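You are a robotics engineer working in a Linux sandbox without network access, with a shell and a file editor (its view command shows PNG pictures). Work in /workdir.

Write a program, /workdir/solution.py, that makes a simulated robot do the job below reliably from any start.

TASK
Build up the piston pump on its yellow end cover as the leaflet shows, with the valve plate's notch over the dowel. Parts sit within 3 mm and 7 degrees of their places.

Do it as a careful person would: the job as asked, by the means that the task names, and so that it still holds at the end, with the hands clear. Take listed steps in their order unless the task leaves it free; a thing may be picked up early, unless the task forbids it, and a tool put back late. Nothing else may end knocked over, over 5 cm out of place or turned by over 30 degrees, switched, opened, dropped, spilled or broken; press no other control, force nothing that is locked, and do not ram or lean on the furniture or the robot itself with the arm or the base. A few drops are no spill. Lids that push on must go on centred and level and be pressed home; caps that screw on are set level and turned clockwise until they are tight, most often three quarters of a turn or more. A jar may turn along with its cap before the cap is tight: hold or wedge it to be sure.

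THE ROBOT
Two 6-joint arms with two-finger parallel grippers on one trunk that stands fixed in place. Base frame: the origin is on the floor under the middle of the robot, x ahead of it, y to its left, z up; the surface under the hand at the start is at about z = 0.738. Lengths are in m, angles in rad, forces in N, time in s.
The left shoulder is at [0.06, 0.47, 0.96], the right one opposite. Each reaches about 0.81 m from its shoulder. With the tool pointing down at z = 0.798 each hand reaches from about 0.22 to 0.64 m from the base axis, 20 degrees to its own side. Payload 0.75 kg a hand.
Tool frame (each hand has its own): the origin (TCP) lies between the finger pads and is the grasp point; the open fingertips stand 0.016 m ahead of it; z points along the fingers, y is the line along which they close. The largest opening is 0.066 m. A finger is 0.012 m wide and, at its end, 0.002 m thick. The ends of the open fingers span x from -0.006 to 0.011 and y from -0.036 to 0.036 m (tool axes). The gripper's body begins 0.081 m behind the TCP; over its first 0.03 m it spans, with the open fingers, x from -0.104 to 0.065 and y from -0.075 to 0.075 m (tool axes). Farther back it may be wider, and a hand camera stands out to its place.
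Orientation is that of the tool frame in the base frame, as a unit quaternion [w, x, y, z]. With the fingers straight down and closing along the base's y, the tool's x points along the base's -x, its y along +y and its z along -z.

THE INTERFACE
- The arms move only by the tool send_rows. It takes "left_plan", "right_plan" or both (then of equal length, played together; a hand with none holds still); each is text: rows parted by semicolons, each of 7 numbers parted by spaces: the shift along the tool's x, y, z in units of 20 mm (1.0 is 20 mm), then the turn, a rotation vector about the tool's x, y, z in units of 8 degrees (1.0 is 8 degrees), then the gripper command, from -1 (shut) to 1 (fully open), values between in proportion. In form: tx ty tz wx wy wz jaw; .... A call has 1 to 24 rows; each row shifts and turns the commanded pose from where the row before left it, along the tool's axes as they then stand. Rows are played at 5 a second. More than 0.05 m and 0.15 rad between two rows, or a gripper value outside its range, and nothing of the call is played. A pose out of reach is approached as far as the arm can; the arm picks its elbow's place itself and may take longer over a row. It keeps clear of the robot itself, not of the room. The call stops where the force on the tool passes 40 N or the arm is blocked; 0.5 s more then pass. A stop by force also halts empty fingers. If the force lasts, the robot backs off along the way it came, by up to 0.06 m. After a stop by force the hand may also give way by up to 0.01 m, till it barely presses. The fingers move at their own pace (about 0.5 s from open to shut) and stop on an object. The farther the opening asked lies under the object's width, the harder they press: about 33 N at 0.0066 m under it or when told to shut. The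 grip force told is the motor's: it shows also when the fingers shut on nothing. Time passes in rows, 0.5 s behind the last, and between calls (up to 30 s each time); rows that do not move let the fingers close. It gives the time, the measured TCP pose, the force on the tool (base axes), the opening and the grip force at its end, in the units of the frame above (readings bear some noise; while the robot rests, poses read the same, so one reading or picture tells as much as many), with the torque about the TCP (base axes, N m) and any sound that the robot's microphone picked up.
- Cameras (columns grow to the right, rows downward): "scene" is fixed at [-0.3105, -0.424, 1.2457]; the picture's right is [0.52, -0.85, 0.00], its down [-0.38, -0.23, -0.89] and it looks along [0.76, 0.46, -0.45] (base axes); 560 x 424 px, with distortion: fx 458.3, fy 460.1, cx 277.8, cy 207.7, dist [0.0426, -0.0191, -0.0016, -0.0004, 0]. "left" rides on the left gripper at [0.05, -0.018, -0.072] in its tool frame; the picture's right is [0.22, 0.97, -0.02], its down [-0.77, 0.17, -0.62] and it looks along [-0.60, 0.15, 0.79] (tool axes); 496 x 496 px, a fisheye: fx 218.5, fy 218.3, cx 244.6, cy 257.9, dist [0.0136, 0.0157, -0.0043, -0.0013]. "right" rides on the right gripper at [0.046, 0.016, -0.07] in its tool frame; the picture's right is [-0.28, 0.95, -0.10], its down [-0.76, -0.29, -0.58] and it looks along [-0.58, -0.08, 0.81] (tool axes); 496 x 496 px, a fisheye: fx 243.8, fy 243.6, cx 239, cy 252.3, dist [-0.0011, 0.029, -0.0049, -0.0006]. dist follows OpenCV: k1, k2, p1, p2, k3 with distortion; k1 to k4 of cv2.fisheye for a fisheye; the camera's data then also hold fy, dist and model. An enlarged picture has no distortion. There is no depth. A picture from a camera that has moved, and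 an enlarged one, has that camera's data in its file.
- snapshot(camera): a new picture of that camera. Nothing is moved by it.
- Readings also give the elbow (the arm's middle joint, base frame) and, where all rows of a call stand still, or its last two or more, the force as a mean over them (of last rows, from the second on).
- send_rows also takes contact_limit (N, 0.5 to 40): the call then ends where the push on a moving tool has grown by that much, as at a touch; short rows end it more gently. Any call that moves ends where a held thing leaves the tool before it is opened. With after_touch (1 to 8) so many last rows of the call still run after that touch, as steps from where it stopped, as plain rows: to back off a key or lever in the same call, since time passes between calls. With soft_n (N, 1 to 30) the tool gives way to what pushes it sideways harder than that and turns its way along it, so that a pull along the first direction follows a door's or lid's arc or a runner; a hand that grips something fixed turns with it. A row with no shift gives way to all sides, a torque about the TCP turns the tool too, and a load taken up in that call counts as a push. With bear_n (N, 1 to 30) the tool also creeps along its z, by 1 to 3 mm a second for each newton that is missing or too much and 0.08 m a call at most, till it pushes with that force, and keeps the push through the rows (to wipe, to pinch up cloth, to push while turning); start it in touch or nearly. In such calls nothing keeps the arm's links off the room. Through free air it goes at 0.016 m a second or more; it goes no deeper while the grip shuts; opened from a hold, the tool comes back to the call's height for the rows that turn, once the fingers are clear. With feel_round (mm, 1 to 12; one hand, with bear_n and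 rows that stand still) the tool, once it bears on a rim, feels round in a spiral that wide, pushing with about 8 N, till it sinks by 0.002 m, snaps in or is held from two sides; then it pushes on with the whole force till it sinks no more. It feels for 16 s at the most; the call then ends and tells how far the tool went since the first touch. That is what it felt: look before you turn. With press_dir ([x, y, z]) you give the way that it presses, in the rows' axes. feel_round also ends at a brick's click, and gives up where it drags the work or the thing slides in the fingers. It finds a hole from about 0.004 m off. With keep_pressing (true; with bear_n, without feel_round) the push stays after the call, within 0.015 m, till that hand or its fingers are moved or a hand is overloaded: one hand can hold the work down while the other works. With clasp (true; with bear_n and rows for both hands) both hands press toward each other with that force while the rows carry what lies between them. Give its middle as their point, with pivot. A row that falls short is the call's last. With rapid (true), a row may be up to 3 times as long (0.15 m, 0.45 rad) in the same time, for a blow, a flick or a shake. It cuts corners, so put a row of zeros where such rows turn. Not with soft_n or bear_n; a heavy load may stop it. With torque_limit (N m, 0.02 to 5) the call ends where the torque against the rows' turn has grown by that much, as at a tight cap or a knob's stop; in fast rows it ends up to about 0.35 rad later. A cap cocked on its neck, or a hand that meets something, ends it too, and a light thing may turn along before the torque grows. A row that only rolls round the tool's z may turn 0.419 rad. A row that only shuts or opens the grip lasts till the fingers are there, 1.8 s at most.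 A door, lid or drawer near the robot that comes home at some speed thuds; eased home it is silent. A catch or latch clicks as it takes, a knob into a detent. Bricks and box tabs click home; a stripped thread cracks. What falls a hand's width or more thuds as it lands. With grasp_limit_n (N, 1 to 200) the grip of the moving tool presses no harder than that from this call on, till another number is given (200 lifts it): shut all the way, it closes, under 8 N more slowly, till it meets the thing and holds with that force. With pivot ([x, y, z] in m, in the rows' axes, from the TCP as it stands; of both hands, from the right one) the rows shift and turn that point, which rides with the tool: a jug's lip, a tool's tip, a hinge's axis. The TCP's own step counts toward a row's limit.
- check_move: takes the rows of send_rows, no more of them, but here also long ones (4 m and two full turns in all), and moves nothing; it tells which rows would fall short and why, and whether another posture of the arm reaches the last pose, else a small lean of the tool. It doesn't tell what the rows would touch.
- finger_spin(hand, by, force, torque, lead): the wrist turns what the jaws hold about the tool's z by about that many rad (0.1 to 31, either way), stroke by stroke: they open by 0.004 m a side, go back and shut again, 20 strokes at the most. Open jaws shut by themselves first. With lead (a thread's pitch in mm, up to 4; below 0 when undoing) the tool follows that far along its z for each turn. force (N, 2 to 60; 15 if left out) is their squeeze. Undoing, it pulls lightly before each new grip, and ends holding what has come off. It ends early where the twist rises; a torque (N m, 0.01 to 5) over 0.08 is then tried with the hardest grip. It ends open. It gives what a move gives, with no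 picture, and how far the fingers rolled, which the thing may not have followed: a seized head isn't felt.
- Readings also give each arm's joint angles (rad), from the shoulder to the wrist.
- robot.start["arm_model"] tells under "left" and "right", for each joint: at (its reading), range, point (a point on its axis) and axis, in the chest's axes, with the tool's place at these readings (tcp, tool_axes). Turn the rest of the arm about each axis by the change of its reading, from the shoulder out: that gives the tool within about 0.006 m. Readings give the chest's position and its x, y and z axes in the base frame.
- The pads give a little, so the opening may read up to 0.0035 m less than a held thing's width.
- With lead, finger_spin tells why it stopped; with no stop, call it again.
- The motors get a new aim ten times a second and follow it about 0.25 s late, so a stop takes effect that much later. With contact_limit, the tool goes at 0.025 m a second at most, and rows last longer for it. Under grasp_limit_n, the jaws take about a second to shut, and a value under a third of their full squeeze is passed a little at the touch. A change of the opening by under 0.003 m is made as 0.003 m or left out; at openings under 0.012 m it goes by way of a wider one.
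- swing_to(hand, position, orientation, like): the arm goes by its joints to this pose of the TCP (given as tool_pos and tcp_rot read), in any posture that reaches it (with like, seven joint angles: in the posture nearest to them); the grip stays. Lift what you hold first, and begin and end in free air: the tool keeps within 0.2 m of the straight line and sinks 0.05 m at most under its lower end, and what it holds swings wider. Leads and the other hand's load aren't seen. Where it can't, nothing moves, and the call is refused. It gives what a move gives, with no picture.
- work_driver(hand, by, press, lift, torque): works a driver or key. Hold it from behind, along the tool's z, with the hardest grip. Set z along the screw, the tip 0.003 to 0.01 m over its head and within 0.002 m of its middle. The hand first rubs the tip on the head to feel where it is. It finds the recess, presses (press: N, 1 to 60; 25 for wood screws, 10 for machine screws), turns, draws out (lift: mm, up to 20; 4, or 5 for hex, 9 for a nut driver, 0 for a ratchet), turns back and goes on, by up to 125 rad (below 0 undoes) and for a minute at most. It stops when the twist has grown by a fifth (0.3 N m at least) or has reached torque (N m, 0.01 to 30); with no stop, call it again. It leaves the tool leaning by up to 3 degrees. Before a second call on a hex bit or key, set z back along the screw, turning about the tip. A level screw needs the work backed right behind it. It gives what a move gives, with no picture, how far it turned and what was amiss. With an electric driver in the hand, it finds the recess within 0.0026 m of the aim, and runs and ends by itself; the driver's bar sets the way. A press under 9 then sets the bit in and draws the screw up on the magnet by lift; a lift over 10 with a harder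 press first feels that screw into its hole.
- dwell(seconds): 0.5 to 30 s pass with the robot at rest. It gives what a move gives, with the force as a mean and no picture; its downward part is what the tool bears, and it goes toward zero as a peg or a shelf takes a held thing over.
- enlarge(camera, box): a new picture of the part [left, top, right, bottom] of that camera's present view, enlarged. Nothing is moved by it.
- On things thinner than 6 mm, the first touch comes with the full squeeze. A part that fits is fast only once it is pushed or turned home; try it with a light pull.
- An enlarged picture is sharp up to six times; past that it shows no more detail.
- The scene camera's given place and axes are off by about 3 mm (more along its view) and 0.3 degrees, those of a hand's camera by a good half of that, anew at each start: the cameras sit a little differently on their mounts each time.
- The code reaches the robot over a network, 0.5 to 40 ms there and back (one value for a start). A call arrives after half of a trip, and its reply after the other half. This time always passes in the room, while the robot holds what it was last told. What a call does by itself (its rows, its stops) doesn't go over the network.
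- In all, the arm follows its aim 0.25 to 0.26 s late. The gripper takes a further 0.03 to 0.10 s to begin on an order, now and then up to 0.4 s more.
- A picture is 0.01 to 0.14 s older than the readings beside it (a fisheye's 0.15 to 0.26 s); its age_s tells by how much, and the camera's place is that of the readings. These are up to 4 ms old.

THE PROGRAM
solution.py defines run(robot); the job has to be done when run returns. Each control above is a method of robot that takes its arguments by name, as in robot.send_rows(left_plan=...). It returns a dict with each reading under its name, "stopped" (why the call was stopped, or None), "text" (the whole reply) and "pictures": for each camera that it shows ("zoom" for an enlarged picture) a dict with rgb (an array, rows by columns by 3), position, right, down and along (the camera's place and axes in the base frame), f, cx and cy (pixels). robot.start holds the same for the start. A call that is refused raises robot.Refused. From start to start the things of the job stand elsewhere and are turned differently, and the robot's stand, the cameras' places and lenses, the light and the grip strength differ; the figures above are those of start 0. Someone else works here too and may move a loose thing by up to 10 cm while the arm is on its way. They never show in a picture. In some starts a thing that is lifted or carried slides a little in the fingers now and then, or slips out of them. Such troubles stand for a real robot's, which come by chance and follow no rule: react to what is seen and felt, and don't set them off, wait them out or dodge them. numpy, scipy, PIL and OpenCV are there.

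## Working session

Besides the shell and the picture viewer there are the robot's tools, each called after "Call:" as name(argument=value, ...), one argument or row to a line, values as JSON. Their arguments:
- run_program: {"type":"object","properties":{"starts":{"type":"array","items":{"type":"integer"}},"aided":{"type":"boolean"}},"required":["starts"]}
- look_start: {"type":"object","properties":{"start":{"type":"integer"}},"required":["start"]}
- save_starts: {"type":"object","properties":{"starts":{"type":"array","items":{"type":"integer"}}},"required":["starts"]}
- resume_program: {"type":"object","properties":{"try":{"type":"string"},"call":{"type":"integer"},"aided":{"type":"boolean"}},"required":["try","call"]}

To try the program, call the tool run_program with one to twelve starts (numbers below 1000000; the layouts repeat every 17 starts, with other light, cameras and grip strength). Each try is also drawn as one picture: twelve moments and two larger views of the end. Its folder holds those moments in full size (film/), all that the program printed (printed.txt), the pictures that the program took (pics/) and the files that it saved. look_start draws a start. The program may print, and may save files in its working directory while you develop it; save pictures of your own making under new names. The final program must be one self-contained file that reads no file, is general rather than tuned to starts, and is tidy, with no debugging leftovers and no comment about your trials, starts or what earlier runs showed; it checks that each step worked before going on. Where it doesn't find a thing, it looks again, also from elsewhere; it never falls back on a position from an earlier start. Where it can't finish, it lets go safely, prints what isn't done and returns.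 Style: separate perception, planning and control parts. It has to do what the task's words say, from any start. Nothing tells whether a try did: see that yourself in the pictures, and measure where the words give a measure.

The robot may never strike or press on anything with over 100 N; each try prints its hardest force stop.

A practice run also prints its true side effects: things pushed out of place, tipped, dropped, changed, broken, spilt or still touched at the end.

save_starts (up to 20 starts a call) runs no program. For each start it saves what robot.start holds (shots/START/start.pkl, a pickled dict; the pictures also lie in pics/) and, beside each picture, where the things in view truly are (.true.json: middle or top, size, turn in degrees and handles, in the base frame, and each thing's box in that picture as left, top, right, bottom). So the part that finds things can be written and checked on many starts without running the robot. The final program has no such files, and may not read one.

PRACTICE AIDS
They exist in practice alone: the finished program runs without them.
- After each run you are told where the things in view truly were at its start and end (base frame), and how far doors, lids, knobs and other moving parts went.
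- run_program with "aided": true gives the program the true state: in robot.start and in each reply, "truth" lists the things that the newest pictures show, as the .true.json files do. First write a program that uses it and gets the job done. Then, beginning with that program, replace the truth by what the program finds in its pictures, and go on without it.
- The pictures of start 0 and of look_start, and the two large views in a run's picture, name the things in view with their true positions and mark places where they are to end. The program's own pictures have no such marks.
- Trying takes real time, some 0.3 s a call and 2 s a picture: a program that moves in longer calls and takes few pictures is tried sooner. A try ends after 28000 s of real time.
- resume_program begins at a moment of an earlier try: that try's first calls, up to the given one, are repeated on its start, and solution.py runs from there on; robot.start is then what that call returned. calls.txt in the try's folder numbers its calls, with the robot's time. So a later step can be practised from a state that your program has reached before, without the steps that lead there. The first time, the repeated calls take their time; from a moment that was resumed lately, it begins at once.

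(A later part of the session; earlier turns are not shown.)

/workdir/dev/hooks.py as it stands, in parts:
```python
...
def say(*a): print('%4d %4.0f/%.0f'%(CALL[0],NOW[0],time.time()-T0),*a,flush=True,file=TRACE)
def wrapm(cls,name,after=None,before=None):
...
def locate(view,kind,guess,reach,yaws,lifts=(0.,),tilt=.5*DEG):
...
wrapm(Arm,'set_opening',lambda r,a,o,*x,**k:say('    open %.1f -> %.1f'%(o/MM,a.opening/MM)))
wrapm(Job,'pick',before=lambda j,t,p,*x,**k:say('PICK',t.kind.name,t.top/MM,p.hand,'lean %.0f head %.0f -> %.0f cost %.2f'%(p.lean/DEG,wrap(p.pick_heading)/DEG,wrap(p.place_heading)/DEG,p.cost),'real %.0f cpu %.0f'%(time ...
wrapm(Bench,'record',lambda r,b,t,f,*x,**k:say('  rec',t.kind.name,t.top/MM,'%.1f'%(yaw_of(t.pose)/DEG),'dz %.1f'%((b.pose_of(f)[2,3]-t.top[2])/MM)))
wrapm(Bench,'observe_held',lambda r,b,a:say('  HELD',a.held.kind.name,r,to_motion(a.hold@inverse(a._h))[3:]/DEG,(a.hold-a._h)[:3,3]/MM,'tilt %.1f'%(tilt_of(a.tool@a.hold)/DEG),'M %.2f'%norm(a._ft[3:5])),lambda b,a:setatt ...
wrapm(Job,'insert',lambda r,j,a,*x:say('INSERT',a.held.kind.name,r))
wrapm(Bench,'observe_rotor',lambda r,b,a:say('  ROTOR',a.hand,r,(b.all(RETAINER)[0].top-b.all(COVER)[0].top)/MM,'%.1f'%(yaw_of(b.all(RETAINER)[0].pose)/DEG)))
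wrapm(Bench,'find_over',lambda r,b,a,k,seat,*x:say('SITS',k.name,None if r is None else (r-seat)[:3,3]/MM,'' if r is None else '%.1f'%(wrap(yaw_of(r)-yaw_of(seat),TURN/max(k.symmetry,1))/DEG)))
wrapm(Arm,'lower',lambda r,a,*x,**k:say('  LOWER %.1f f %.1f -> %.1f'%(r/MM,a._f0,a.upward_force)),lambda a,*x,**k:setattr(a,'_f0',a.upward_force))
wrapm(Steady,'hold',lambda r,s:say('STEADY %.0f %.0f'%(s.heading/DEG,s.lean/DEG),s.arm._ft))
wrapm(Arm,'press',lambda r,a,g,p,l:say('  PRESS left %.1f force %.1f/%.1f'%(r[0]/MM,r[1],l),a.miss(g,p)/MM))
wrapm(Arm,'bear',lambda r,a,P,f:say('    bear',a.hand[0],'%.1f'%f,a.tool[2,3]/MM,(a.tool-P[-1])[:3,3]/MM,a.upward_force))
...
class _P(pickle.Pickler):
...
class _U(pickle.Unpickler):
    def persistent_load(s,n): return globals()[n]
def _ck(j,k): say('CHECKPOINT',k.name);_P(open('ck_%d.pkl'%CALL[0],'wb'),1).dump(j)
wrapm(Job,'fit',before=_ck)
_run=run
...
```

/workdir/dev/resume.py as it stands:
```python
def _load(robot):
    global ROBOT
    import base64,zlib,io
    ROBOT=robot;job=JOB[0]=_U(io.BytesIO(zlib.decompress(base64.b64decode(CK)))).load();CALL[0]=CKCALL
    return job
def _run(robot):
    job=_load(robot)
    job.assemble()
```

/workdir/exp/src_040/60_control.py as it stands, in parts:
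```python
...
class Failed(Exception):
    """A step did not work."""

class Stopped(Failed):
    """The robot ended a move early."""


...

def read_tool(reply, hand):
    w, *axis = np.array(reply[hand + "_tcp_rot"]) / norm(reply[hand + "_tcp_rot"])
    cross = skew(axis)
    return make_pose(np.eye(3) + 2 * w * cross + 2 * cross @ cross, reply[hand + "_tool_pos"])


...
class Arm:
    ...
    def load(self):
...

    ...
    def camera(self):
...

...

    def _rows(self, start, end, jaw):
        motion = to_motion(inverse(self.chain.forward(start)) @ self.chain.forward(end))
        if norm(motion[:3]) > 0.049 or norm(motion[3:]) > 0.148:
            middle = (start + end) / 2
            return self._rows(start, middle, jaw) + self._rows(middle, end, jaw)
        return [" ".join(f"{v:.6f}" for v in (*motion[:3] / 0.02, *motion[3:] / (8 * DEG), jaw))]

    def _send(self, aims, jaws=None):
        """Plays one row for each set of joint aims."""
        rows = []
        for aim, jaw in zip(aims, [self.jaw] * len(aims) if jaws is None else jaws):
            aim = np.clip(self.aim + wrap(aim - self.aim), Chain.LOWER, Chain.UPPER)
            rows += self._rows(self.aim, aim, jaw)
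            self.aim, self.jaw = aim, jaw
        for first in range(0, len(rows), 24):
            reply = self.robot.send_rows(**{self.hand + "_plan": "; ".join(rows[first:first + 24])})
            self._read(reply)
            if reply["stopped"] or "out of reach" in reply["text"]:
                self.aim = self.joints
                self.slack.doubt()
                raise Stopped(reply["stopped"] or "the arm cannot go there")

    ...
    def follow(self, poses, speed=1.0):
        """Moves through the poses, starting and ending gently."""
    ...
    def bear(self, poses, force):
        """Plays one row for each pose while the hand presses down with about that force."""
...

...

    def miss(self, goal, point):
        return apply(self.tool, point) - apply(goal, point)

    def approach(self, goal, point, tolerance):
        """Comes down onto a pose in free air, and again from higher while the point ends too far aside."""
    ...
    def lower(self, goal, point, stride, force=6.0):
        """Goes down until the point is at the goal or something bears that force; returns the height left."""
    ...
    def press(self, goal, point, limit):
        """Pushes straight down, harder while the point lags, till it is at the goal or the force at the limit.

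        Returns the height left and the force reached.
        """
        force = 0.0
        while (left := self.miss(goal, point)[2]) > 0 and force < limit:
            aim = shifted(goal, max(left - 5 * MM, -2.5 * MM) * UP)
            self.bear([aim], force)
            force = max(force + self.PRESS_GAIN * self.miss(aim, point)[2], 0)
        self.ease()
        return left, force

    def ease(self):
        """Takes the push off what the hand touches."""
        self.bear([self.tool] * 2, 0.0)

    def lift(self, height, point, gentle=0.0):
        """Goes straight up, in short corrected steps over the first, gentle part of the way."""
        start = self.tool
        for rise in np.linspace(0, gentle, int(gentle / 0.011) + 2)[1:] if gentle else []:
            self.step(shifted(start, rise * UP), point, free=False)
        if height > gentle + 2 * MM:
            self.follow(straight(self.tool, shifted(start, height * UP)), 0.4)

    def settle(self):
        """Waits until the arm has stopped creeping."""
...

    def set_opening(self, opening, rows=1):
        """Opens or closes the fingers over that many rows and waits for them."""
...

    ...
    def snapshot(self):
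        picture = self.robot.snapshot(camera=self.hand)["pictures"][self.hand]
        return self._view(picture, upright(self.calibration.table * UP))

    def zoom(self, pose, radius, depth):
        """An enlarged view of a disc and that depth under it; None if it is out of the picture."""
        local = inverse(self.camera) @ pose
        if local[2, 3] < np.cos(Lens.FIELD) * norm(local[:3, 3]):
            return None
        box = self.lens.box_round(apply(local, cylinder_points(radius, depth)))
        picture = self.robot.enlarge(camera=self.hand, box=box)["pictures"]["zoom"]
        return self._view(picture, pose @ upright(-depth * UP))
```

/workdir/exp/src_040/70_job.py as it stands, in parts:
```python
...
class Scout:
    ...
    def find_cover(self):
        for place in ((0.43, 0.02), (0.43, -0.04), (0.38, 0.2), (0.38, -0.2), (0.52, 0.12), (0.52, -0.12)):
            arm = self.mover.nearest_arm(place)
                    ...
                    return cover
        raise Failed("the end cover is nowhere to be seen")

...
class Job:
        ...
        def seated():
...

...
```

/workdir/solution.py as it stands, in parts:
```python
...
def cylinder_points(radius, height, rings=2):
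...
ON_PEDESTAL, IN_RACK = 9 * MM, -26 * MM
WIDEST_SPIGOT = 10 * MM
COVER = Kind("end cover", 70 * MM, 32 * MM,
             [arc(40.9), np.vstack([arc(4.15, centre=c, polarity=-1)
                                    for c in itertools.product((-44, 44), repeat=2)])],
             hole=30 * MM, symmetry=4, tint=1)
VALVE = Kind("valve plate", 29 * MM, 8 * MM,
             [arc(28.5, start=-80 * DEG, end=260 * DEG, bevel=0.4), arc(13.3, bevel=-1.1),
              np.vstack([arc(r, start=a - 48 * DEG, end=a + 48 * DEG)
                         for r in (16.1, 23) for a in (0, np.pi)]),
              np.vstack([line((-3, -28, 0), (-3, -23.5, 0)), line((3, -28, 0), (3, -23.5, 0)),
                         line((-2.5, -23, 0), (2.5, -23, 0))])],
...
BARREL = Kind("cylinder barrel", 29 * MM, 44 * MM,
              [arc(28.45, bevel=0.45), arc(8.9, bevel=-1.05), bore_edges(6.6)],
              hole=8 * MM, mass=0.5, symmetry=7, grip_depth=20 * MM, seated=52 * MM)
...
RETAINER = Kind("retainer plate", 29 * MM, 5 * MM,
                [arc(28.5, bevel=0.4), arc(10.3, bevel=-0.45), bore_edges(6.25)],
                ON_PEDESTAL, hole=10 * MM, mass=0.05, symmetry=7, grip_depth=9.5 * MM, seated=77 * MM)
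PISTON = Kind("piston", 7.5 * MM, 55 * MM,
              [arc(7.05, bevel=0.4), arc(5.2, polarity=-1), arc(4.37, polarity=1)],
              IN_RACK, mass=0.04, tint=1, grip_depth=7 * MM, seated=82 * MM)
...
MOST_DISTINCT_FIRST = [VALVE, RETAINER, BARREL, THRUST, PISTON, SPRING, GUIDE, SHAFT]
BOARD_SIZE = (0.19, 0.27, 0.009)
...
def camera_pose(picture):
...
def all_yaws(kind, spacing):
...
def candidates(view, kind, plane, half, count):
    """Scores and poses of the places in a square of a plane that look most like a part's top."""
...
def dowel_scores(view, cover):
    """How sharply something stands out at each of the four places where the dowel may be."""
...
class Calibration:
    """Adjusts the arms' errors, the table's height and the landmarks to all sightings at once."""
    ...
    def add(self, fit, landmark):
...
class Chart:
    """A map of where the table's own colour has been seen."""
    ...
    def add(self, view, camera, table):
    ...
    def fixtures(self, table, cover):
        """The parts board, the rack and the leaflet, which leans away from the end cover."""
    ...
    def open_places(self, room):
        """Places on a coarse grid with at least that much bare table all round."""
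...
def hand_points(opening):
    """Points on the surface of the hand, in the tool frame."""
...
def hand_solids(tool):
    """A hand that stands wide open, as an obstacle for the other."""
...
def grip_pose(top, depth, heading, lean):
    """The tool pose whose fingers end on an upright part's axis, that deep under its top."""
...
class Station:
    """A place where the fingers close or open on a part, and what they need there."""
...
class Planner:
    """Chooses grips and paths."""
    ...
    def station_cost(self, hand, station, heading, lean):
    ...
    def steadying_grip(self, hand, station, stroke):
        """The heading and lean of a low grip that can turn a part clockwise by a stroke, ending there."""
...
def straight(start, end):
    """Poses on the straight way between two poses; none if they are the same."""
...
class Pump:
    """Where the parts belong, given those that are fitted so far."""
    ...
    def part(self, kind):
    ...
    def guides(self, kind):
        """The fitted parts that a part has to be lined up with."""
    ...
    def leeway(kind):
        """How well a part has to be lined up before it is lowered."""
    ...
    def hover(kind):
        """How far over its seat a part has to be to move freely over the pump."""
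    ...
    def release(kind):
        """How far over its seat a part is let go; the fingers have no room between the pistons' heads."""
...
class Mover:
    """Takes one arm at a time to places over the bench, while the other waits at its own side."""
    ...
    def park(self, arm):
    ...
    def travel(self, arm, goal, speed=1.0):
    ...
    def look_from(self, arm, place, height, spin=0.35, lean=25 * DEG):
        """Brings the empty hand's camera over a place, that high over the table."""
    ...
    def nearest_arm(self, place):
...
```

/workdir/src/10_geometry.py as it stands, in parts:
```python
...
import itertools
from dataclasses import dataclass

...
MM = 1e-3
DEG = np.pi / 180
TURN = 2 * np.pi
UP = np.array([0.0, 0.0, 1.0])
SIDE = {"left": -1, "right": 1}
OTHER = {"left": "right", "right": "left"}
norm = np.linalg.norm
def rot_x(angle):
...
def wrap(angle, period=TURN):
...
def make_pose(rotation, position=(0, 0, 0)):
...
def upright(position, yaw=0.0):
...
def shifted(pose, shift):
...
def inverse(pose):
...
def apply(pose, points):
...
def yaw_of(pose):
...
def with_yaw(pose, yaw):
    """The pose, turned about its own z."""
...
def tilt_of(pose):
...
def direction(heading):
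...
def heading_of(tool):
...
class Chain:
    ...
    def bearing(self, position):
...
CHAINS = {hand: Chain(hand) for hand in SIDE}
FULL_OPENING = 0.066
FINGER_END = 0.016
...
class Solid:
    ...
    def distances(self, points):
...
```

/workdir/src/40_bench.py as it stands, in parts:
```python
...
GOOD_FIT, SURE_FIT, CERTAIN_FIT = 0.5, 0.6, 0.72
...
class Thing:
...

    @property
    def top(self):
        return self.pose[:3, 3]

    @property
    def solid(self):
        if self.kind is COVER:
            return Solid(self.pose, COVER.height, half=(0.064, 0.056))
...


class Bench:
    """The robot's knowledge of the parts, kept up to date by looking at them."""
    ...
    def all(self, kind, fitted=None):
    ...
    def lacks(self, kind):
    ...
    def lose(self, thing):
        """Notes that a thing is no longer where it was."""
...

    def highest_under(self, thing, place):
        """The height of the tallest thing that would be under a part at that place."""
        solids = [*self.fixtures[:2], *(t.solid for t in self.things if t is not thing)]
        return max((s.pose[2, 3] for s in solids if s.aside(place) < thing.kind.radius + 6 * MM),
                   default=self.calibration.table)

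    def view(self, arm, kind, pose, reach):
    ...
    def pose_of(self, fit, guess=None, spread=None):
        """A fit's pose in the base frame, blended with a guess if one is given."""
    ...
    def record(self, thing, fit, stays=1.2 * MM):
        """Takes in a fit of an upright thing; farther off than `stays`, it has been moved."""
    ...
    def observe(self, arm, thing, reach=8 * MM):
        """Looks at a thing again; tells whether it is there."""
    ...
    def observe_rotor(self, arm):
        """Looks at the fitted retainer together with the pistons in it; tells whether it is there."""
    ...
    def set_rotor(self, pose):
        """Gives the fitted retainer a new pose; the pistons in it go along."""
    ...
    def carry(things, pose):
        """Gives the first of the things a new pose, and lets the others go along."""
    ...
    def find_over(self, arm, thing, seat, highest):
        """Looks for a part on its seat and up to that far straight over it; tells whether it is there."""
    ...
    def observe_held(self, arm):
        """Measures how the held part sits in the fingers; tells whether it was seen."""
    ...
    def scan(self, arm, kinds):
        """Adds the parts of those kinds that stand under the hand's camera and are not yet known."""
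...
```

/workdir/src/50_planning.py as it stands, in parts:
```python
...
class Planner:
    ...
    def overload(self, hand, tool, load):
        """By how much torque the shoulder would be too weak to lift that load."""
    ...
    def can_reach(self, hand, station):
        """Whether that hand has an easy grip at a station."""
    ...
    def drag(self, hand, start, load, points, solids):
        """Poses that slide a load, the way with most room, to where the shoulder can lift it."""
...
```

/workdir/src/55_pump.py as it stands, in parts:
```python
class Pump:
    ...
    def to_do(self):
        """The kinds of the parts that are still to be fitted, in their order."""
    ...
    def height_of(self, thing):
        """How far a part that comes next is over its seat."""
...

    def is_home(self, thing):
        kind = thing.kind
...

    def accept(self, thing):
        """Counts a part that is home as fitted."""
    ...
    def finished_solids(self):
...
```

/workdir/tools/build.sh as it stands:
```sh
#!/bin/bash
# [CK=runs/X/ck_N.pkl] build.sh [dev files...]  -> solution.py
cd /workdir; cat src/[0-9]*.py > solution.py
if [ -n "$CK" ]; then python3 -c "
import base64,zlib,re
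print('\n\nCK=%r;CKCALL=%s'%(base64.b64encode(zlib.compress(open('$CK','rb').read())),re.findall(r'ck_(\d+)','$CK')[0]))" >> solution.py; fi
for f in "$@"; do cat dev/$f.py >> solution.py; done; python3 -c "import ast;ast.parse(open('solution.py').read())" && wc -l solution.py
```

```bash
cd /workdir; python3 - <<'E'
from tools.sub import sub
f='60_control.py'
s=open('src/'+f).read()
a=s.index('class Stopped(');b=s.index('def read_tool(')
s=s[:a]+'''class Hopeless(Failed):
    """Trying again would not help."""


'''+s[b:]
s=s.replace('raise Stopped(','raise Failed(')
open('src/'+f,'w').write(s)
sub(f,'''    def _rows(self, start, end, jaw):''','''    def _call(self, control, **arguments):
        try:
            return getattr(self.robot, control)(**arguments)
        except self.robot.Refused as refusal:
            raise Failed(str(refusal)) from refusal

    def _rows(self, start, end, jaw):''')
sub(f,'self.robot.send_rows(**{','self._call("send_rows", **{')
sub(f,'self.robot.snapshot(camera','self._call("snapshot", camera')
sub(f,'self.robot.enlarge(camera','self._call("enlarge", camera')
sub(f,'''    @property
    def grips(self):''','''    @property
    def foot(self):
        """The middle of the held part's lower end, in the tool frame."""
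        return apply(self.hold, -self.held.kind.height * UP)

    @property
    def grips(self):''')
sub(f,'''    def miss(self, goal, point):''','''    def placing(self, pose, heading, symmetry):
        """The tool pose that gives the held part a pose, with a heading near the given one."""
        turn = wrap(heading - heading_of(inverse(with_yaw(pose, 0)) @ pose @ inverse(self.hold)))
        if symmetry:
            turn -= wrap(turn, TURN / symmetry)
        return pose @ upright((0, 0, 0), turn) @ inverse(self.hold)

    def miss(self, goal, point):''')
sub(f,'''till it is at the goal or the force at the limit.

        Returns the height left and the force reached.
        """''','''up to a force; returns the height left."""''')
sub(f,'''        self.ease()
        return left, force

    def ease(self):
        """Takes the push off what the hand touches."""
        self.bear([self.tool] * 2, 0.0)
''','''        self.bear([self.tool] * 2, 0.0)
        return left

    def stir(self, goal, point, force):
        """Bears down in widening circles over the goal until the point sinks."""
        start = self.miss(goal, point)[2]
        for count, radius in enumerate(np.linspace(1.2, 3.2, 16) * MM):
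            self.bear([shifted(goal, radius * direction(count * TURN / 7) + start * UP)], force)
            if self.miss(goal, point)[2] < start - 3 * MM:
                return
''')
E
cat > src/70_scout.py <<'E'


# ------------------------------------------------------------------------------------------------
# The job
# ------------------------------------------------------------------------------------------------

class Scout:
    """Carries the hands' cameras over the bench to find things."""

    FIRST_ROUND = [(0.37, 0.12), (0.36, 0.35), (0.58, 0.37), (0.57, 0.14)]
    SECOND_ROUND = [(0.28, 0.23), (0.47, 0.25), (0.47, 0.48), (0.68, 0.27), (0.6, 0.03), (0.3, 0.03), (0.28, 0.45)]

    def __init__(self, bench, mover):
        self.bench, self.mover, self.calibration = bench, mover, bench.calibration

    def sight_cover(self, arm, guess, reach):
        """A view and a good fit of the cover, as seen by a hand that may be some degrees off."""
        view = self.bench.view(arm, COVER, guess, reach)
        fit = view and locate(view, COVER, inverse(self.calibration.camera(view.stance)) @ guess, reach,
                              all_yaws(COVER, 4 * DEG), (-0.014, 0.0, 0.014), 4 * DEG)
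        return (view, fit) if fit and fit.quality > GOOD_FIT else (None, None)

    def find_cover(self):
        for place in ((0.43, 0.02), (0.43, -0.04), (0.38, 0.2), (0.38, -0.2), (0.52, 0.12), (0.52, -0.12)):
            arm = self.mover.nearest_arm(place)
            self.mover.look_from(arm, place, 0.33, lean=22 * DEG)
            plane = upright([*arm.camera[:2, 3], self.calibration.table + COVER.height])
            for _, pose in candidates(arm.snapshot(), COVER, inverse(arm.camera) @ plane, 0.25, 4):
                _, fit = self.sight_cover(arm, arm.camera @ pose, 0.015)
                if fit:
                    cover = Thing(COVER, self.bench.pose_of(fit), COVER.height, fitted=True)
                    self.bench.record(cover, fit, stays=0.06)
                    return cover
        raise Hopeless("the end cover is nowhere to be seen")

    def calibrate(self, cover):
        """Looks at the cover from several sides with each hand, and finds its dowel."""
        dowel = []
        for arm in self.mover.arms.values():
            seen = 0
            for height, spin, lean in ((0.3, 0.3, 35), (0.25, 1.3, 15), (0.23, 2.6, 5),
                                       (0.23, 0.9, 40), (0.2, 0.3, 30)):
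                self.mover.look_from(arm, cover.top, height if seen else 0.3, spin, lean * DEG)
                reach = 0.025 if seen else 0.06
                view, fit = self.sight_cover(arm, cover.pose, reach)
                if fit:
                    self.bench.record(cover, fit, stays=reach)
                    dowel.append(dowel_scores(view, fit.pose))
                    seen += 1
            if seen < 3:
                raise Failed("the end cover cannot be made out")
        cover.pose = cover.pose @ upright((0, 0, 0), np.nanmedian(dowel, axis=0).argmax() * TURN / 4)

    def check_cover(self):
        """Looks whether the pump still stands in its place, and finds it again if not."""
        cover, *parts = [thing for thing in self.bench.things if thing.fitted]
        for arm in reversed(self.mover.arms.values()):
            self.mover.look_from(arm, cover.top, 0.27)
            if self.bench.observe(arm, cover):
                return
        found = self.find_cover().pose
        turn = wrap(yaw_of(found) - yaw_of(cover.pose), TURN / 4)
        self.bench.carry([cover, *parts], with_yaw(found, yaw_of(cover.pose) + turn))
        if not parts:
            self.calibrate(cover)

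    def missing(self):
        return [kind for kind in MOST_DISTINCT_FIRST if self.bench.lacks(kind)]

    def survey(self):
        """Finds the cover if need be, and the fixtures and all loose parts anew."""
        bench = self.bench
        if not bench.things:
            cover = self.find_cover()
            self.calibrate(cover)
            bench.things.append(cover)
        bench.chart = Chart()
        for place in self.both_sides(self.FIRST_ROUND, "right"):
            self.mover.look_from(self.mover.nearest_arm(place), place, 0.31, lean=20 * DEG)
            bench.survey(self.mover.nearest_arm(place))
        bench.things = [thing for thing in bench.things if thing.fitted]
        bench.fixtures = bench.chart.fixtures(self.calibration.table, bench.things[0].solid)
        self.search()

    @staticmethod
    def both_sides(places, first):
        return [(x, -y * SIDE[hand]) for hand in (first, OTHER[first]) for x, y in places]

    def comb(self, places, height):
        """Looks down from one place after the other for as long as a part is missing."""
        for place in places:
            if self.missing():
                self.mover.look_from(self.mover.nearest_arm(place), place, height, lean=10 * DEG)
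                self.bench.scan(self.mover.nearest_arm(place), self.missing())

    def search(self):
        """Looks for the missing parts, first where they were lost and then all over the bench."""
        for kind, place in self.bench.last_seen.items():
            if self.bench.lacks(kind):
                outward = direction(self.mover.nearest_arm(place).chain.bearing(place))
                self.comb([place + step * outward for step in (-0.03, -0.13, 0.08)], 0.26 + kind.height / 2)
        self.comb(self.both_sides(self.FIRST_ROUND, "left"), 0.3)
        self.comb([fixture.pose[:3, 3] for fixture in self.bench.fixtures[1::-1]], 0.35)
        self.comb(self.both_sides(self.SECOND_ROUND, "left"), 0.28)
E
cat > src/72_steady.py <<'E'


class Steady:
    """The left hand, holding the retainer down on its guide while the right one fits the pistons.

    The pistons are a friction fit in the retainer and would tip it. The same hand turns the
    retainer from bore to bore, so that each piston goes in on the side where there is room.
    """

    PITCH = TURN / 7
    STROKE = 27 * DEG
    BACKLASH = 4 * DEG    # the barrel, which the pistons drag along, lags the retainer by this
    FORCE = 8.0

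    def __init__(self, pump, mover):
        self.pump, self.bench, self.mover = pump, pump.bench, mover
        self.arm = mover.arms["left"]
        self.heading = self.lean = self.grip = None

    @property
    def present(self):
        return self.heading is not None

    def _station(self):
        return Station(upright(self.pump.part(RETAINER).top), 11 * MM, FULL_OPENING, 0.03, self.bench.solids())

    def _look(self):
        if not self.bench.observe_rotor(self.arm):
            raise Failed("the retainer plate cannot be made out on the pump")

    def _turn_wanted(self):
        """How far clockwise the retainer has to go next; zero once that is not worth a stroke.

        With no piston in, its holes go over the bores; with all in, it is squared up with the cover.
        """
        retainer, count = self.pump.part(RETAINER), len(self.bench.all(PISTON, fitted=True))
        last_place, yaw = CHAINS["right"].bearing(retainer.top) + 228 * DEG, yaw_of(retainer.pose)
        if count == 0:
            retainer.pose = upright(retainer.top, yaw + (last_place - TURN / 4 - yaw) // self.PITCH * self.PITCH)
        if count in (0, 7):
            offset = wrap(yaw - yaw_of(self.pump.part(COVER if count else BARREL).pose), self.PITCH)
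            return offset if abs(offset) > 2.5 * DEG else 0.0
        x, y, _ = self.pump.seat(PISTON)[:3, 3] - retainer.top
        return self.STROKE if wrap(np.arctan2(y, x) - last_place) > 0 else 0.0

    def _come(self):
        station = self._station()
        grip = self.mover.planner.steadying_grip(self.arm.hand, station, self.STROKE)
        if grip is None:
            raise Hopeless("there is no room to hold the retainer plate")
        self.mover.travel(self.arm, station.grip(*grip, station.rise))
        self.heading, self.lean = grip
        self.mover.parked.add(self.arm.hand)
        self.arm.set_opening(FULL_OPENING)
        self.arm.settle()
        self._look()
        self._go(0)

    def _go(self, back):
        goal = self._station().grip(self.heading + back, self.lean)
        point = apply(inverse(goal), self.pump.part(RETAINER).top)
        self.arm.follow(straight(self.arm.tool, goal), 0.8)
        for _ in range(3):
            if norm(self.arm.miss(goal, point)) > 2.5 * MM:
                self.arm.step(goal, point)

    def _close(self):
        self.arm.set_opening(2 * RETAINER.radius - 8 * MM, rows=4)
        self.grip = self.arm.tool

    def _turn(self, angle):
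        self._go(max(angle, 0))
        self._close()
        retainer = self.pump.part(RETAINER).pose
        excess = np.sign(angle) * self.BACKLASH if self.bench.all(PISTON, fitted=True) else 0.0
        angles = [*(np.array([0, 0.15, 0.4, 0.65, 0.88, 1, 1]) * (angle + excess)), angle + excess / 2, angle]
        turned = [retainer @ upright((0, 0, 0), -each) for each in angles]
        poses = [pose @ inverse(retainer) @ self.grip for pose in turned]
        self.arm.bear(poses, 2.0)
        self.grip = poses[-1]
        self.bench.set_rotor(turned[-1])
        self.relax()
        self._look()

    def stand_by(self):
        """Turns the next bore into its working place, and waits with open fingers round the retainer."""
        if not self.present:
            self._come()
        for _ in range(6):
            if self.pump.to_do()[0] is PISTON and self.pump.occupant(PISTON) or not (angle := self._turn_wanted()):
                self.bench.standing_hand = hand_solids(self.arm.tool)
                return
            self._turn(angle)
        raise Failed("the retainer plate does not turn")

    def hold(self):
        if self.grip is None:
            self._close()
            self.arm.bear([self.grip] * 2, self.FORCE)

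    def relax(self):
        if self.grip is not None:
            grip, self.grip = self.grip, None
            self.arm.bear([grip], 0.0)
        self.arm.set_opening(FULL_OPENING)

    def leave(self):
        """Lets go and lifts the hand clear of the pump."""
        if self.present:
            self.relax()
            self.heading, self.bench.standing_hand = None, []
            self.mover.parked.discard(self.arm.hand)
            self.arm.lift(0.04, FINGER_END * UP)
E
cat > src/74_handler.py <<'E'


class Handler:
    """Picks parts up and puts them down."""

    def __init__(self, bench, mover):
        self.bench, self.mover, self.planner = bench, mover, mover.planner

    def station(self, thing, pose=None):
        """Where and how the fingers take a thing as it lies, or would take it in another pose."""
        kind, pose = thing.kind, thing.pose if pose is None else pose
        foot = pose[2, 3] - kind.height
        heights = self.bench.heights_round(thing, pose[:3, 3])
        floor = max(height for height in heights if height <= max(foot + 3 * MM, min(heights)))
        return Station(pose, min(kind.grip_depth, max(pose[2, 3] - floor, kind.height) - MM),
                       min(2 * kind.radius + 13 * MM, FULL_OPENING),
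                       max(max(heights) + 8 * MM - foot, kind.grip_depth + 0.012, 0.02),
                       self.bench.solids(thing), kind.mass)

    def pick(self, thing, plan):
        """Takes a thing and lifts it clear; returns the arm that holds it."""
        arm, kind = self.mover.arms[plan.hand], thing.kind
        station = self._come_over(arm, thing, plan)
        goal = station.grip(plan.pick_heading, plan.lean)
        point = apply(inverse(goal), thing.top)
        arm.approach(shifted(goal, (station.depth + 2 * MM) * UP), point, 1.6 * MM)
        if arm.lower(goal, point, 7 * MM) > 3 * MM:
            raise Failed(f"the fingers do not get round the {kind.name}")
        arm.hold = inverse(arm.tool) @ thing.pose
        arm.hold[1, 3] = 0
        try:
            arm.set_opening(2 * kind.radius - 3 * MM, rows=5)
            arm.set_opening(0.0)
            arm.held = thing
            self.check_grip(arm)
            self._loosen(arm)
        except Failed:
            arm.held = None
            arm.set_opening(station.opening)
            raise
        arm.lift(station.rise, arm.foot, station.rise)
        self.check_grip(arm)
        return arm

    def _come_over(self, arm, thing, plan):
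        """Brings the open fingers over a thing, looking on the way whether it is still there."""
        station = self.station(thing)
        safe = max(station.rise, self.bench.calibration.table + 0.072 + station.depth - station.top[2])
        for height in sorted({safe, station.depth + 0.012}, reverse=True):
            self.mover.travel(arm, station.grip(plan.pick_heading, plan.lean, height))
            arm.set_opening(station.opening)
            arm.settle()
            if not self.bench.observe(arm, thing, 10 * MM):
                self.bench.lose(thing)
                raise Failed(f"the {thing.kind.name} is no longer where it was")
            station = self.station(thing)
        return station

    def _loosen(self, arm):
        """Makes a gripped part ready to be lifted."""
        thing, kind = arm.held, arm.held.kind
        if thing.on_pedestal and kind.hole <= WIDEST_SPIGOT:
            self._tip(arm)
        for _ in range(2):
            if self.planner.overload(arm.hand, arm.tool, arm.load) and thing.level and not thing.on_pedestal:
                points = np.vstack([hand_points(arm.opening),
                                    apply(arm.hold, cylinder_points(kind.radius, kind.height - 5 * MM, 3))])
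                solids = [s for s in self.bench.solids(thing) if s.pose[2, 3] > thing.top[2] - kind.height + 3 * MM]
                arm.bear(self.planner.drag(arm.hand, arm.tool, arm.load, points, solids), 0.0)

    def _tip(self, arm):
        """Tips a gripped plate toward the board's middle, so that the board stays down, until it gives.

        A plate that sits tight on its spigot would take the board along if it were simply lifted.
        """
        start, axis = arm.tool, upright(arm.held.top, heading_of(arm.tool))
        way = -np.sign(apply(inverse(axis), self.bench.fixtures[0].pose[:3, 3])[1])
        for first, last, rows in ((0, 7, 20), (7, 8, 24), (8, 9, 24), (9, 10, 24)):
            arm.bear([axis @ make_pose(rot_x(way * angle * DEG)) @ inverse(axis) @ start
                      for angle in np.linspace(first, last, rows)], 4.0)
            if self.bench.observe_held(arm) and tilt_of(arm.tool @ arm.hold) > 5 * DEG:
                return
        raise Failed(f"the {arm.held.kind.name} sits tight on its spigot")

    @staticmethod
    def check_grip(arm):
        if not arm.grips:
            raise Failed(f"the {arm.held.kind.name} is not in the fingers")

    @staticmethod
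    def let_go(arm, station):
        thing, pose = arm.held, arm.tool @ arm.hold
        thing.pose, thing.level, thing.mark, arm.held = pose, None, None, None
        arm.set_opening(station.opening, rows=3)
        arm.lift(station.depth + 0.012, arm.hold[:3, 3])

    def spots(self, thing, hand):
        """Places on the bare table with room for a thing, the handiest for that hand first."""
        table, *solids = self.bench.solids(thing)
        places = np.insert(self.bench.chart.open_places(0.04), 2, table.pose[2, 3], axis=1)
        room = np.min([solid.distances(places + 5 * MM * UP) for solid in solids], axis=0) - thing.kind.radius
        costs = norm(places[:, :2] - [0.37, -0.17 * SIDE[hand]], axis=1) + 3 * np.maximum(0.08 - room, 0)
        chosen = []
        for index in np.argsort(costs)[:150]:
            if room[index] > 0.03 and all(norm(places[index] - other) > 0.055 for other in chosen):
                chosen.append(places[index])
        return chosen[:12]

    def set_down(self, arm, station, heading, symmetry=0):
        self.mover.travel(arm, shifted(arm.placing(station.pose, heading, symmetry), 0.035 * UP), 0.7)
        arm.settle()
        self.bench.observe_held(arm)
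        goal = arm.placing(station.pose, heading, symmetry)
        arm.follow(straight(arm.tool, shifted(goal, 0.025 * UP)), 0.4)
        arm.lower(shifted(goal, -1.2 * MM * UP), arm.foot, 6 * MM, 4.0)
        self.let_go(arm, station)

    def relocate(self, thing, hand, onward):
        """Moves a thing to a place and yaw for which `onward` gives a finite cost; tells whether there is one."""
        keyed, here = int(thing.kind.symmetry == 1), self.station(thing)
        for spot in self.spots(thing, hand):
            options = []
            for yaw in np.arange(6 if keyed else 1) * TURN / 6:
                there = self.station(thing, upright(spot + thing.kind.height * UP, yaw))
                if np.isfinite(cost := onward(there)) and (plan := self.planner.plan(here, there, SIDE, keyed)):
                    options.append((cost + plan.cost, plan, there))
            if options:
                _, plan, there = min(options, key=lambda option: option[0])
                self.set_down(self.pick(thing, plan), there, plan.place_heading, keyed)
                return True
        return False

    def empty(self, arm):
        """Puts aside what a hand holds after a mishap, or notes that it has dropped it."""
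        arm.settle()
        thing = arm.held
        thing.pose = arm.tool @ arm.hold
        if arm.opening < 3 * MM:
            arm.held = None
            self.bench.lose(thing)
            return
        rise = self.station(thing).rise
        arm.lift(rise, arm.foot, rise)
        lean = np.arctan2(arm.hold[0, 2], -arm.hold[2, 2])
        for spot in self.spots(thing, arm.hand):
            station = self.station(thing, upright(spot + thing.kind.height * UP))
            cost, heading = min((self.planner.station_cost(arm.hand, station, heading, lean), heading)
                                for heading in arm.chain.bearing(spot) + Planner.SPINS)
            if np.isfinite(cost):
                self.set_down(arm, station, heading)
                return
        raise Hopeless(f"there is no place to put the {thing.kind.name} down")
E
cat > src/76_fitter.py <<'E'


class Fitter:
    """Puts held parts on the pump and sees them home."""

    def __init__(self, pump, mover, steady):
        self.pump, self.bench, self.mover, self.steady = pump, pump.bench, mover, steady

    def _check_hold(self, arm):
        arm.settle()
        Handler.check_grip(arm)
        if not self.bench.observe_held(arm):
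            raise Failed(f"the {arm.held.kind.name} cannot be made out in the fingers")

    def _look_at_guides(self, arm, kind):
        """Measures what a part has to be lined up with; tells whether any of it was seen."""
        seen = [self.bench.observe(arm, guide) for guide in self.pump.guides(kind)]
        if kind is PISTON:
            return self.bench.observe_rotor(arm) or self.steady.present and self.bench.observe_rotor(self.steady.arm)
        return any(seen)

    def _line_up(self, arm, heading):
        """Brings the held part over its seat; returns the tool pose in which it is seated."""
        kind, pump = arm.held.kind, self.pump

        def over_seat(height):
            return shifted(arm.placing(pump.seat(kind), heading, kind.symmetry), height * UP)

        aside = (pump.part(COVER).top - pump.seat(kind)[:3, 3]) * [1, 1, 0] - (0.035 + kind.radius) * direction(heading)
        self.mover.travel(arm, shifted(over_seat(pump.hover(kind) + 4 * MM), aside), 0.7)
        if kind is PISTON:
            self.steady.hold()
        self._check_hold(arm)
        if not self._look_at_guides(arm, kind):
            raise Failed("the pump is not where it was")
        arm.follow(straight(arm.tool, over_seat(pump.hover(kind))), 0.4)
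        self._check_hold(arm)
        if kind is PISTON:
            self.bench.observe_rotor(arm)
        return over_seat(0.0)

    def _enter(self, arm, goal):
        """Lowers the held part onto what guides it. A slender one, which may hang askew, is tried all round."""
        kind = arm.held.kind
        entry, bite = self.pump.entry(kind), (7.5 if kind is PISTON else 5.5) * MM
        ring = [2.2 * MM * direction(sixth * TURN / 6) for sixth in (0, 2, 4, 1, 3, 5) if kind.slender]
        for offset in (np.zeros(3), *ring):
            arm.approach(shifted(goal, offset + (entry + 2 * MM) * UP), arm.foot, self.pump.leeway(kind))
            if arm.lower(shifted(goal, offset + (entry - bite) * UP), arm.foot, 4 * MM, 5.0) < 3.6 * MM:
                return True
            arm.lift(0.011, arm.foot, 0.011)
        return False

    def _drive_piston(self, arm, goal):
        """Pushes the held piston through the retainer; tells whether its tip has found the bore."""
        goal, head = shifted(goal, self.pump.release(PISTON) * UP), arm.hold[:3, 3]
        if arm.press(goal, head, 10.0) > 5 * MM:
            arm.stir(goal, head, 7.0)
            arm.press(goal, head, 12.5)
        seen = self.bench.observe_held(arm)
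        return seen and self.pump.is_started(Thing(PISTON, arm.tool @ arm.hold))

    def insert(self, arm, heading):
        """Lines the held part up and lowers it as far as the fingers can; tells whether it went on."""
        kind, goal = arm.held.kind, self._line_up(arm, heading)
        if self._enter(arm, goal):
            if kind is not PISTON:
                arm.lower(goal, arm.foot, 0.013)
            if kind is not PISTON or self._drive_piston(arm, goal):
                return True
        above = arm.miss(goal, arm.foot)[2]
        arm.lift(self.pump.hover(kind) - above, arm.foot, max(self.pump.hover(kind) - 8 * MM - above, 0))
        if kind is PISTON:
            self.steady.relax()
        return False

    def _press_piston(self, piston, plan, force):
        """Pushes a piston home with the tips of the closed fingers."""
        arm, height = self.mover.arms[plan.hand], self.pump.height_of(piston)
        spot = piston.top - height * UP - 2 * MM * direction(plan.place_heading)
        goal = shifted(grip_pose(1.5 * MM, plan.place_heading, min(plan.lean, 48 * DEG)), spot)
        point = apply(inverse(goal), spot)
        self.mover.travel(arm, shifted(goal, (height + 0.014) * UP), 0.6)
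        arm.set_opening(0.0)
        self.steady.hold()
        arm.approach(shifted(goal, (height + 5 * MM) * UP), point, 2 * MM)
        arm.press(goal, point, force)
        self.steady.relax()

    def inspect(self, thing, plan):
        """Looks where a part has come to rest over its seat; tells whether it is there."""
        arm, kind, seen = self.mover.arms[plan.hand], thing.kind, False
        seat = self.pump.seat(kind)[:3, 3]
        spin = wrap(plan.place_heading - arm.chain.bearing(seat)) * -SIDE[arm.hand]
        for back, side in ((0.05, 0.0), (0.035, 1.0), (0.035, -1.0)):
            self.mover.look_from(arm, seat - back * direction(plan.place_heading + side), 0.25, spin, 38 * DEG)
            self._look_at_guides(arm, kind)
            if self.bench.find_over(arm, thing, self.pump.seat(kind), self.pump.hover(kind) - 0.014):
                if seen or kind is PISTON or self.pump.is_home(thing):
                    return True
                seen = True
        return seen

    def finish(self, thing, plan):
        """Sees a part that rests over its seat home."""
        for force in (20.0, 20.0, 24.0, 28.0):
            if self.pump.is_started(thing):
                self._press_piston(thing, plan, force)
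            if not self.inspect(thing, plan):
                self.bench.lose(thing)
                raise Failed(f"the {thing.kind.name} is not to be seen on the pump")
            if self.pump.is_home(thing):
                self.pump.accept(thing)
                return
            if not self.pump.is_started(thing):
                break
        raise Failed(f"the {thing.kind.name} stays {self.pump.height_of(thing) / MM:.0f} mm over its seat")
E
cat > src/78_job.py <<'E'


class Job:
    """Fits the parts one after the other, and puts things in order after a mishap."""

    TRIES = 6

    def __init__(self, robot):
        mounts = {hand: inverse(read_tool(robot.start, hand)) @ camera_pose(robot.start["pictures"][hand])
                  for hand in SIDE}
        self.calibration = Calibration(mounts)
        self.bench = Bench(self.calibration)
        self.pump = Pump(self.bench)
        self.planner = Planner(self.calibration)
        self.mover = Mover(robot, self.bench, self.planner)
        self.scout = Scout(self.bench, self.mover)
        self.steady = Steady(self.pump, self.mover)
        self.handler = Handler(self.bench, self.mover)
        self.fitter = Fitter(self.pump, self.mover, self.steady)
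        self.plan = None    # how the latest part was taken to the pump

    def gather_pistons(self):
        """Moves the pistons that the right hand could hardly reach past the growing pump."""
        def onward(station):
            crowded = replace(station, solids=station.solids + self.pump.finished_solids())
            return 0.0 if self.planner.can_reach("right", crowded) else np.inf

        for piston in self.bench.all(PISTON):
            if onward(self.handler.station(piston)):
                self.handler.relocate(piston, "right", onward)

    def choose(self, kind):
        """The part of that kind that is easiest to fit, and the way to do it; it is moved first if need be."""
        if not self.bench.all(kind, fitted=False):
            self.steady.leave()
            self.scout.survey()
        occupant = self.pump.occupant(kind)
        things = [occupant] if occupant else self.bench.all(kind, fitted=False)
        if not things:
            raise Hopeless(f"the {kind.name} cannot be found")

        def way(station):
            return self.planner.plan(station, self.pump.station(kind), ["right"] if kind is PISTON else SIDE,
                                     kind.symmetry)

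        def onward(station):
            return plan.cost if (plan := way(station)) else np.inf

        for _ in range(3):
            if kind is PISTON:
                self.steady.stand_by()
            options = [(thing, plan) for thing in things if (plan := way(self.handler.station(thing)))]
            if options:
                return min(options, key=lambda option: option[1].cost)
            self.steady.leave()
            hand = "right" if kind is PISTON else self.mover.nearest_arm(things[0].top).hand
            if not any(self.handler.relocate(thing, hand, onward) for thing in things):
                break
        raise Hopeless(f"the {kind.name} is out of reach")

    def fit_next(self):
        kind = self.pump.to_do()[0]
        if kind is not PISTON and self.steady.present:
            self.steady.stand_by()
            self.steady.leave()
        thing = self.pump.occupant(kind)
        if thing and self.pump.is_started(thing):
            self.steady.stand_by()
        elif thing is None or not self.pump.is_home(thing):
            thing, self.plan = self.choose(kind)
            arm = self.handler.pick(thing, self.plan)
            if not any(self.fitter.insert(arm, self.plan.place_heading) for _ in range(2)):
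                raise Failed(f"the {kind.name} does not go in")
            self.handler.let_go(arm, self.pump.station(kind))
        self.fitter.finish(thing, self.plan)

    def empty_hands(self):
        for arm in self.mover.arms.values():
            if arm.held:
                self.handler.empty(arm)
        self.steady.leave()

    def recover(self):
        """Empties the hands and finds out how things stand."""
        self.empty_hands()
        if self.bench.fixtures and self.pump.to_do():
            self.scout.check_cover()
            kind = self.pump.to_do()[0]
            thing, lost_at = Thing(kind, self.pump.seat(kind)), self.bench.last_seen.get(kind, UP)
            if self.plan and self.bench.lacks(kind) and norm((lost_at - thing.top)[:2]) < 0.04:
                self.bench.things.append(thing)
                if not self.fitter.inspect(thing, self.plan):
                    self.bench.lose(thing)
            self.scout.search()

    def withdraw(self):
        self.empty_hands()
        for arm in self.mover.arms.values():
            self.mover.park(arm)

    def attempt(self, step):
        """Runs a step until it works, and recovers in between."""
        for count in range(1, self.TRIES + 1):
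            try:
                if count > 1:
                    self.recover()
                step()
                return
            except Failed as trouble:
                if count == self.TRIES or isinstance(trouble, Hopeless):
                    raise
                print(f"Trying again: {trouble}")

    def assemble(self):
        self.attempt(self.scout.survey)
        self.attempt(self.gather_pistons)
        while self.pump.to_do():
            self.attempt(self.fit_next)
E
cat > src/90_run.py <<'E'


def run(robot):
    job = Job(robot)
    try:
        job.assemble()
        print("The pump is built up.")
    except Failed as trouble:
        print(f"Stopping, as {trouble}. Not fitted: {', '.join(kind.name for kind in job.pump.to_do())}.")
    for _ in range(3):
        try:
            job.withdraw()
            return
        except Failed as trouble:
            print(f"The hands are not clear yet: {trouble}")
E
rm src/70_job.py
python3 - <<'E'
from tools.sub import sub
sub('10_geometry.py','from dataclasses import dataclass','from dataclasses import dataclass, replace')
sub('40_bench.py','''    def highest_under(self, thing, place):
        """The height of the tallest thing that would be under a part at that place."""
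        solids = [*self.fixtures[:2], *(t.solid for t in self.things if t is not thing)]
        return max((s.pose[2, 3] for s in solids if s.aside(place) < thing.kind.radius + 6 * MM),
                   default=self.calibration.table)
''','''    def heights_round(self, thing, place):
        """The heights of all that would be under a part at that place, or close beside it."""
        solids = [*self.fixtures[:2], *(t.solid for t in self.things if t is not thing)]
        return [self.calibration.table, *(s.pose[2, 3] for s in solids if s.aside(place) < thing.kind.radius + 6 * MM)]
''')
sub('40_bench.py','''    @property
    def solid(self):''','''    @property
    def on_pedestal(self):
        return abs((self.level or 0) - self.kind.height - BOARD_SIZE[2] - ON_PEDESTAL) < MM

    @property
    def solid(self):''')
h='/workdir/dev/hooks.py'
sub(h,"wrapm(Job,'pick',","wrapm(Handler,'pick',")
sub(h,"wrapm(Job,'insert',","wrapm(Fitter,'_enter',lambda r,j,a,*x:say('ENTER',r))\nwrapm(Arm,'stir',lambda r,a,g,p,f:say('  STIR',a.miss(g,p)/MM))\nwrapm(Handler,'set_down',before=lambda j,a,st,*x:say('SETDOWN',a.hand,a.held.kind.name,st.top/MM))\nwrapm(Job,'recover',before=lambda j:(say('RECOVER'),_ck(j,'rk')))\nwrapm(Arm,'approach',lambda r,a,g,p,t:say('  APPROACH',a.miss(g,p)/MM))\nwrapm(Fitter,'insert',")
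sub(h,"""wrapm(Bench,'find_over',lambda r,b,a,k,seat,*x:say('SITS',k.name,None if r is None else (r-seat)[:3,3]/MM,'' if r is None else '%.1f'%(wrap(yaw_of(r)-yaw_of(seat),TURN/max(k.symmetry,1))/DEG)))""",
"""wrapm(Bench,'find_over',lambda r,b,a,t,seat,*x:say('SITS',t.kind.name,None if not r else (t.pose-seat)[:3,3]/MM,'' if not r else '%.1f'%(wrap(yaw_of(t.pose)-yaw_of(seat),TURN/max(t.kind.symmetry,1))/DEG)))
wrapm(Bench,'record_loose',lambda r,b,t,f:t.level or say('  ODD',t.kind.name,t.top/MM,'tilt %.1f'%(tilt_of(t.pose)/DEG)))""")
sub(h,"""say('  PRESS left %.1f force %.1f/%.1f'%(r[0]/MM,r[1],l),""","""say('  PRESS left %.1f force %.1f'%(r/MM,l),""")
sub(h,"""def _ck(j,k): say('CHECKPOINT',k.name);_P(open('ck_%d.pkl'%CALL[0],'wb'),1).dump(j)
wrapm(Job,'fit',before=_ck)""","""def _ck(j,n='ck'): say('CHECKPOINT',n,j.pump.to_do()[0].name);j._rec=n=='rk';_P(open('ck_%d.pkl'%CALL[0],'wb'),1).dump(j)
wrapm(Job,'fit_next',before=_ck)
wrapm(Job,'gather_pistons',before=_ck)""")
open('/workdir/dev/resume.py','w').write('''def _load(robot):
    global ROBOT
    import base64,zlib,io
    ROBOT=robot;job=JOB[0]=_U(io.BytesIO(zlib.decompress(base64.b64decode(CK)))).load();CALL[0]=CKCALL
    return job
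def _run(robot):
    job=_load(robot)
    first=[job._rec]
    def step():
        if first and first.pop(): raise Failed('resumed')
        if job.pump.to_do()[0] is VALVE: job.gather_pistons()
    job.attempt(step)
    for _ in range(globals().get('NPARTS',99)):
        if job.pump.to_do(): job.attempt(job.fit_next)
    job.withdraw()
''')
E
tools/build.sh hooks; python3 -m pyflakes solution.py 2>&1 | head
```

```text
2467 solution.py
python3.13: No module named pyflakes
```

```bash
cd /workdir; python3 - <<'E'
from tools.sub import sub
sub('55_pump.py','''    def is_home(self, thing):''','''    def is_started(self, thing):
        """Whether a part is a piston whose tip has entered the barrel."""
        tip = PISTON.seated - PISTON.height
        return thing.kind is PISTON and tip + self.height_of(thing) < BARREL.seated - 1.2 * MM

    def is_home(self, thing):''')
sub('72_steady.py','''        if self.present:
            self.relax()
''','''        if self.present:
            self.mover.park(self.mover.arms["right"])
            self.relax()
''')
E
cat > tools/lint.py <<'E'
# undefined / unused global names and attributes in solution.py (rough)
import ast,builtins,sys,re,collections
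src=open('/workdir/solution.py').read().split('# ---- development hooks')[0];t=ast.parse(src)
names=collections.Counter(re.findall(r'[A-Za-z_]\w*',src))
stored={n.id for n in ast.walk(t) if isinstance(n,ast.Name) and isinstance(n.ctx,ast.Store)}|{a.arg for a in ast.walk(t) if isinstance(a,ast.arg)}
defs={n.name for n in ast.walk(t) if isinstance(n,(ast.FunctionDef,ast.ClassDef))}
imps={(a.asname or a.name) for n in ast.walk(t) if isinstance(n,(ast.Import,ast.ImportFrom)) for a in n.names}
import symtable
top=symtable.symtable(src,'s','exec');G={s.get_name() for s in top.get_symbols() if s.is_assigned() or s.is_imported() or s.is_namespace()}
def walk(tb):
    for s in tb.get_symbols():
        if s.is_global() and s.get_name() not in G and not hasattr(builtins,s.get_name()): print('undefined',tb.get_name(),s.get_name())
        if tb.get_type()=='function' and s.is_local() and not s.is_referenced() and s.get_name() not in('_','self') and not any(s.get_name() in c.get_identifiers() for c in tb.get_children()): print('unused local',tb.get_name(),s.get_name())
    for c in tb.get_children(): walk(c)
walk(top)
print('unused',[n for n in defs|stored|imps if names[n]==1 and not n.startswith('__')])
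import numpy as np,cv2,itertools
attrs={n.attr for n in ast.walk(t) if isinstance(n,ast.Attribute) and isinstance(n.ctx,ast.Store)}
known=set().union(*(dir(o) for o in(np,cv2,np.ndarray,np.linalg,itertools,list,dict,set,str)))
print('unknown attrs',{n.attr for n in ast.walk(t) if isinstance(n,ast.Attribute)}-attrs-defs-stored-known)
print('long',[i+1 for i,l in enumerate(src.split('\n')) if len(l)>120])
E
tools/build.sh hooks; python3 tools/lint.py
```

```text
2473 solution.py
unused local finger_section side
unused local cylinder_points rim
unused local line along
unused local bore_edges radius
unused local box_round middle
unused local __init__ mount
unused local __init__ opening
unused local __init__ side
unused local genexpr .0
unused local match_scores kind
unused local match_scores eye
unused local match_scores step
unused local match_scores padded
unused local genexpr .0
unused local genexpr .0
unused local genexpr .0
unused local genexpr .0
undefined top self
unused local all kind
unused local all fitted
unused local genexpr .0
unused local genexpr .0
unused local genexpr .0
unused local genexpr .0
unused local genexpr .0
unused local scan table
unused local genexpr .0
unused local genexpr .0
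unused local box_points spacing
unused local genexpr .0
unused local hand_points opening
unused local hand_points sections
unused local genexpr .0
unused local genexpr .0
unused local genexpr .0
unused local genexpr .0
unused local genexpr .0
unused local genexpr .0
unused local genexpr .0
unused local genexpr .0
unused local genexpr .0
unused local genexpr .0
unused local finished_solids cover
unused local genexpr .0
unused local follow marks
unused local genexpr .0
unused local step shift
unused local step lead
unused local __init__ robot
unused local both_sides places
unused local search outward
unused local _turn retainer
unused local genexpr .0
unused local _tip start
unused local _tip way
unused local genexpr .0
unused local genexpr .0
unused local genexpr .0
unused local genexpr .0
unused local genexpr .0
unused ['run']
unknown attrs {'Refused'}
long []
```

```bash
cd /workdir; sed -i "/unused local/d" tools/lint.py
```

```text
(no output)
```

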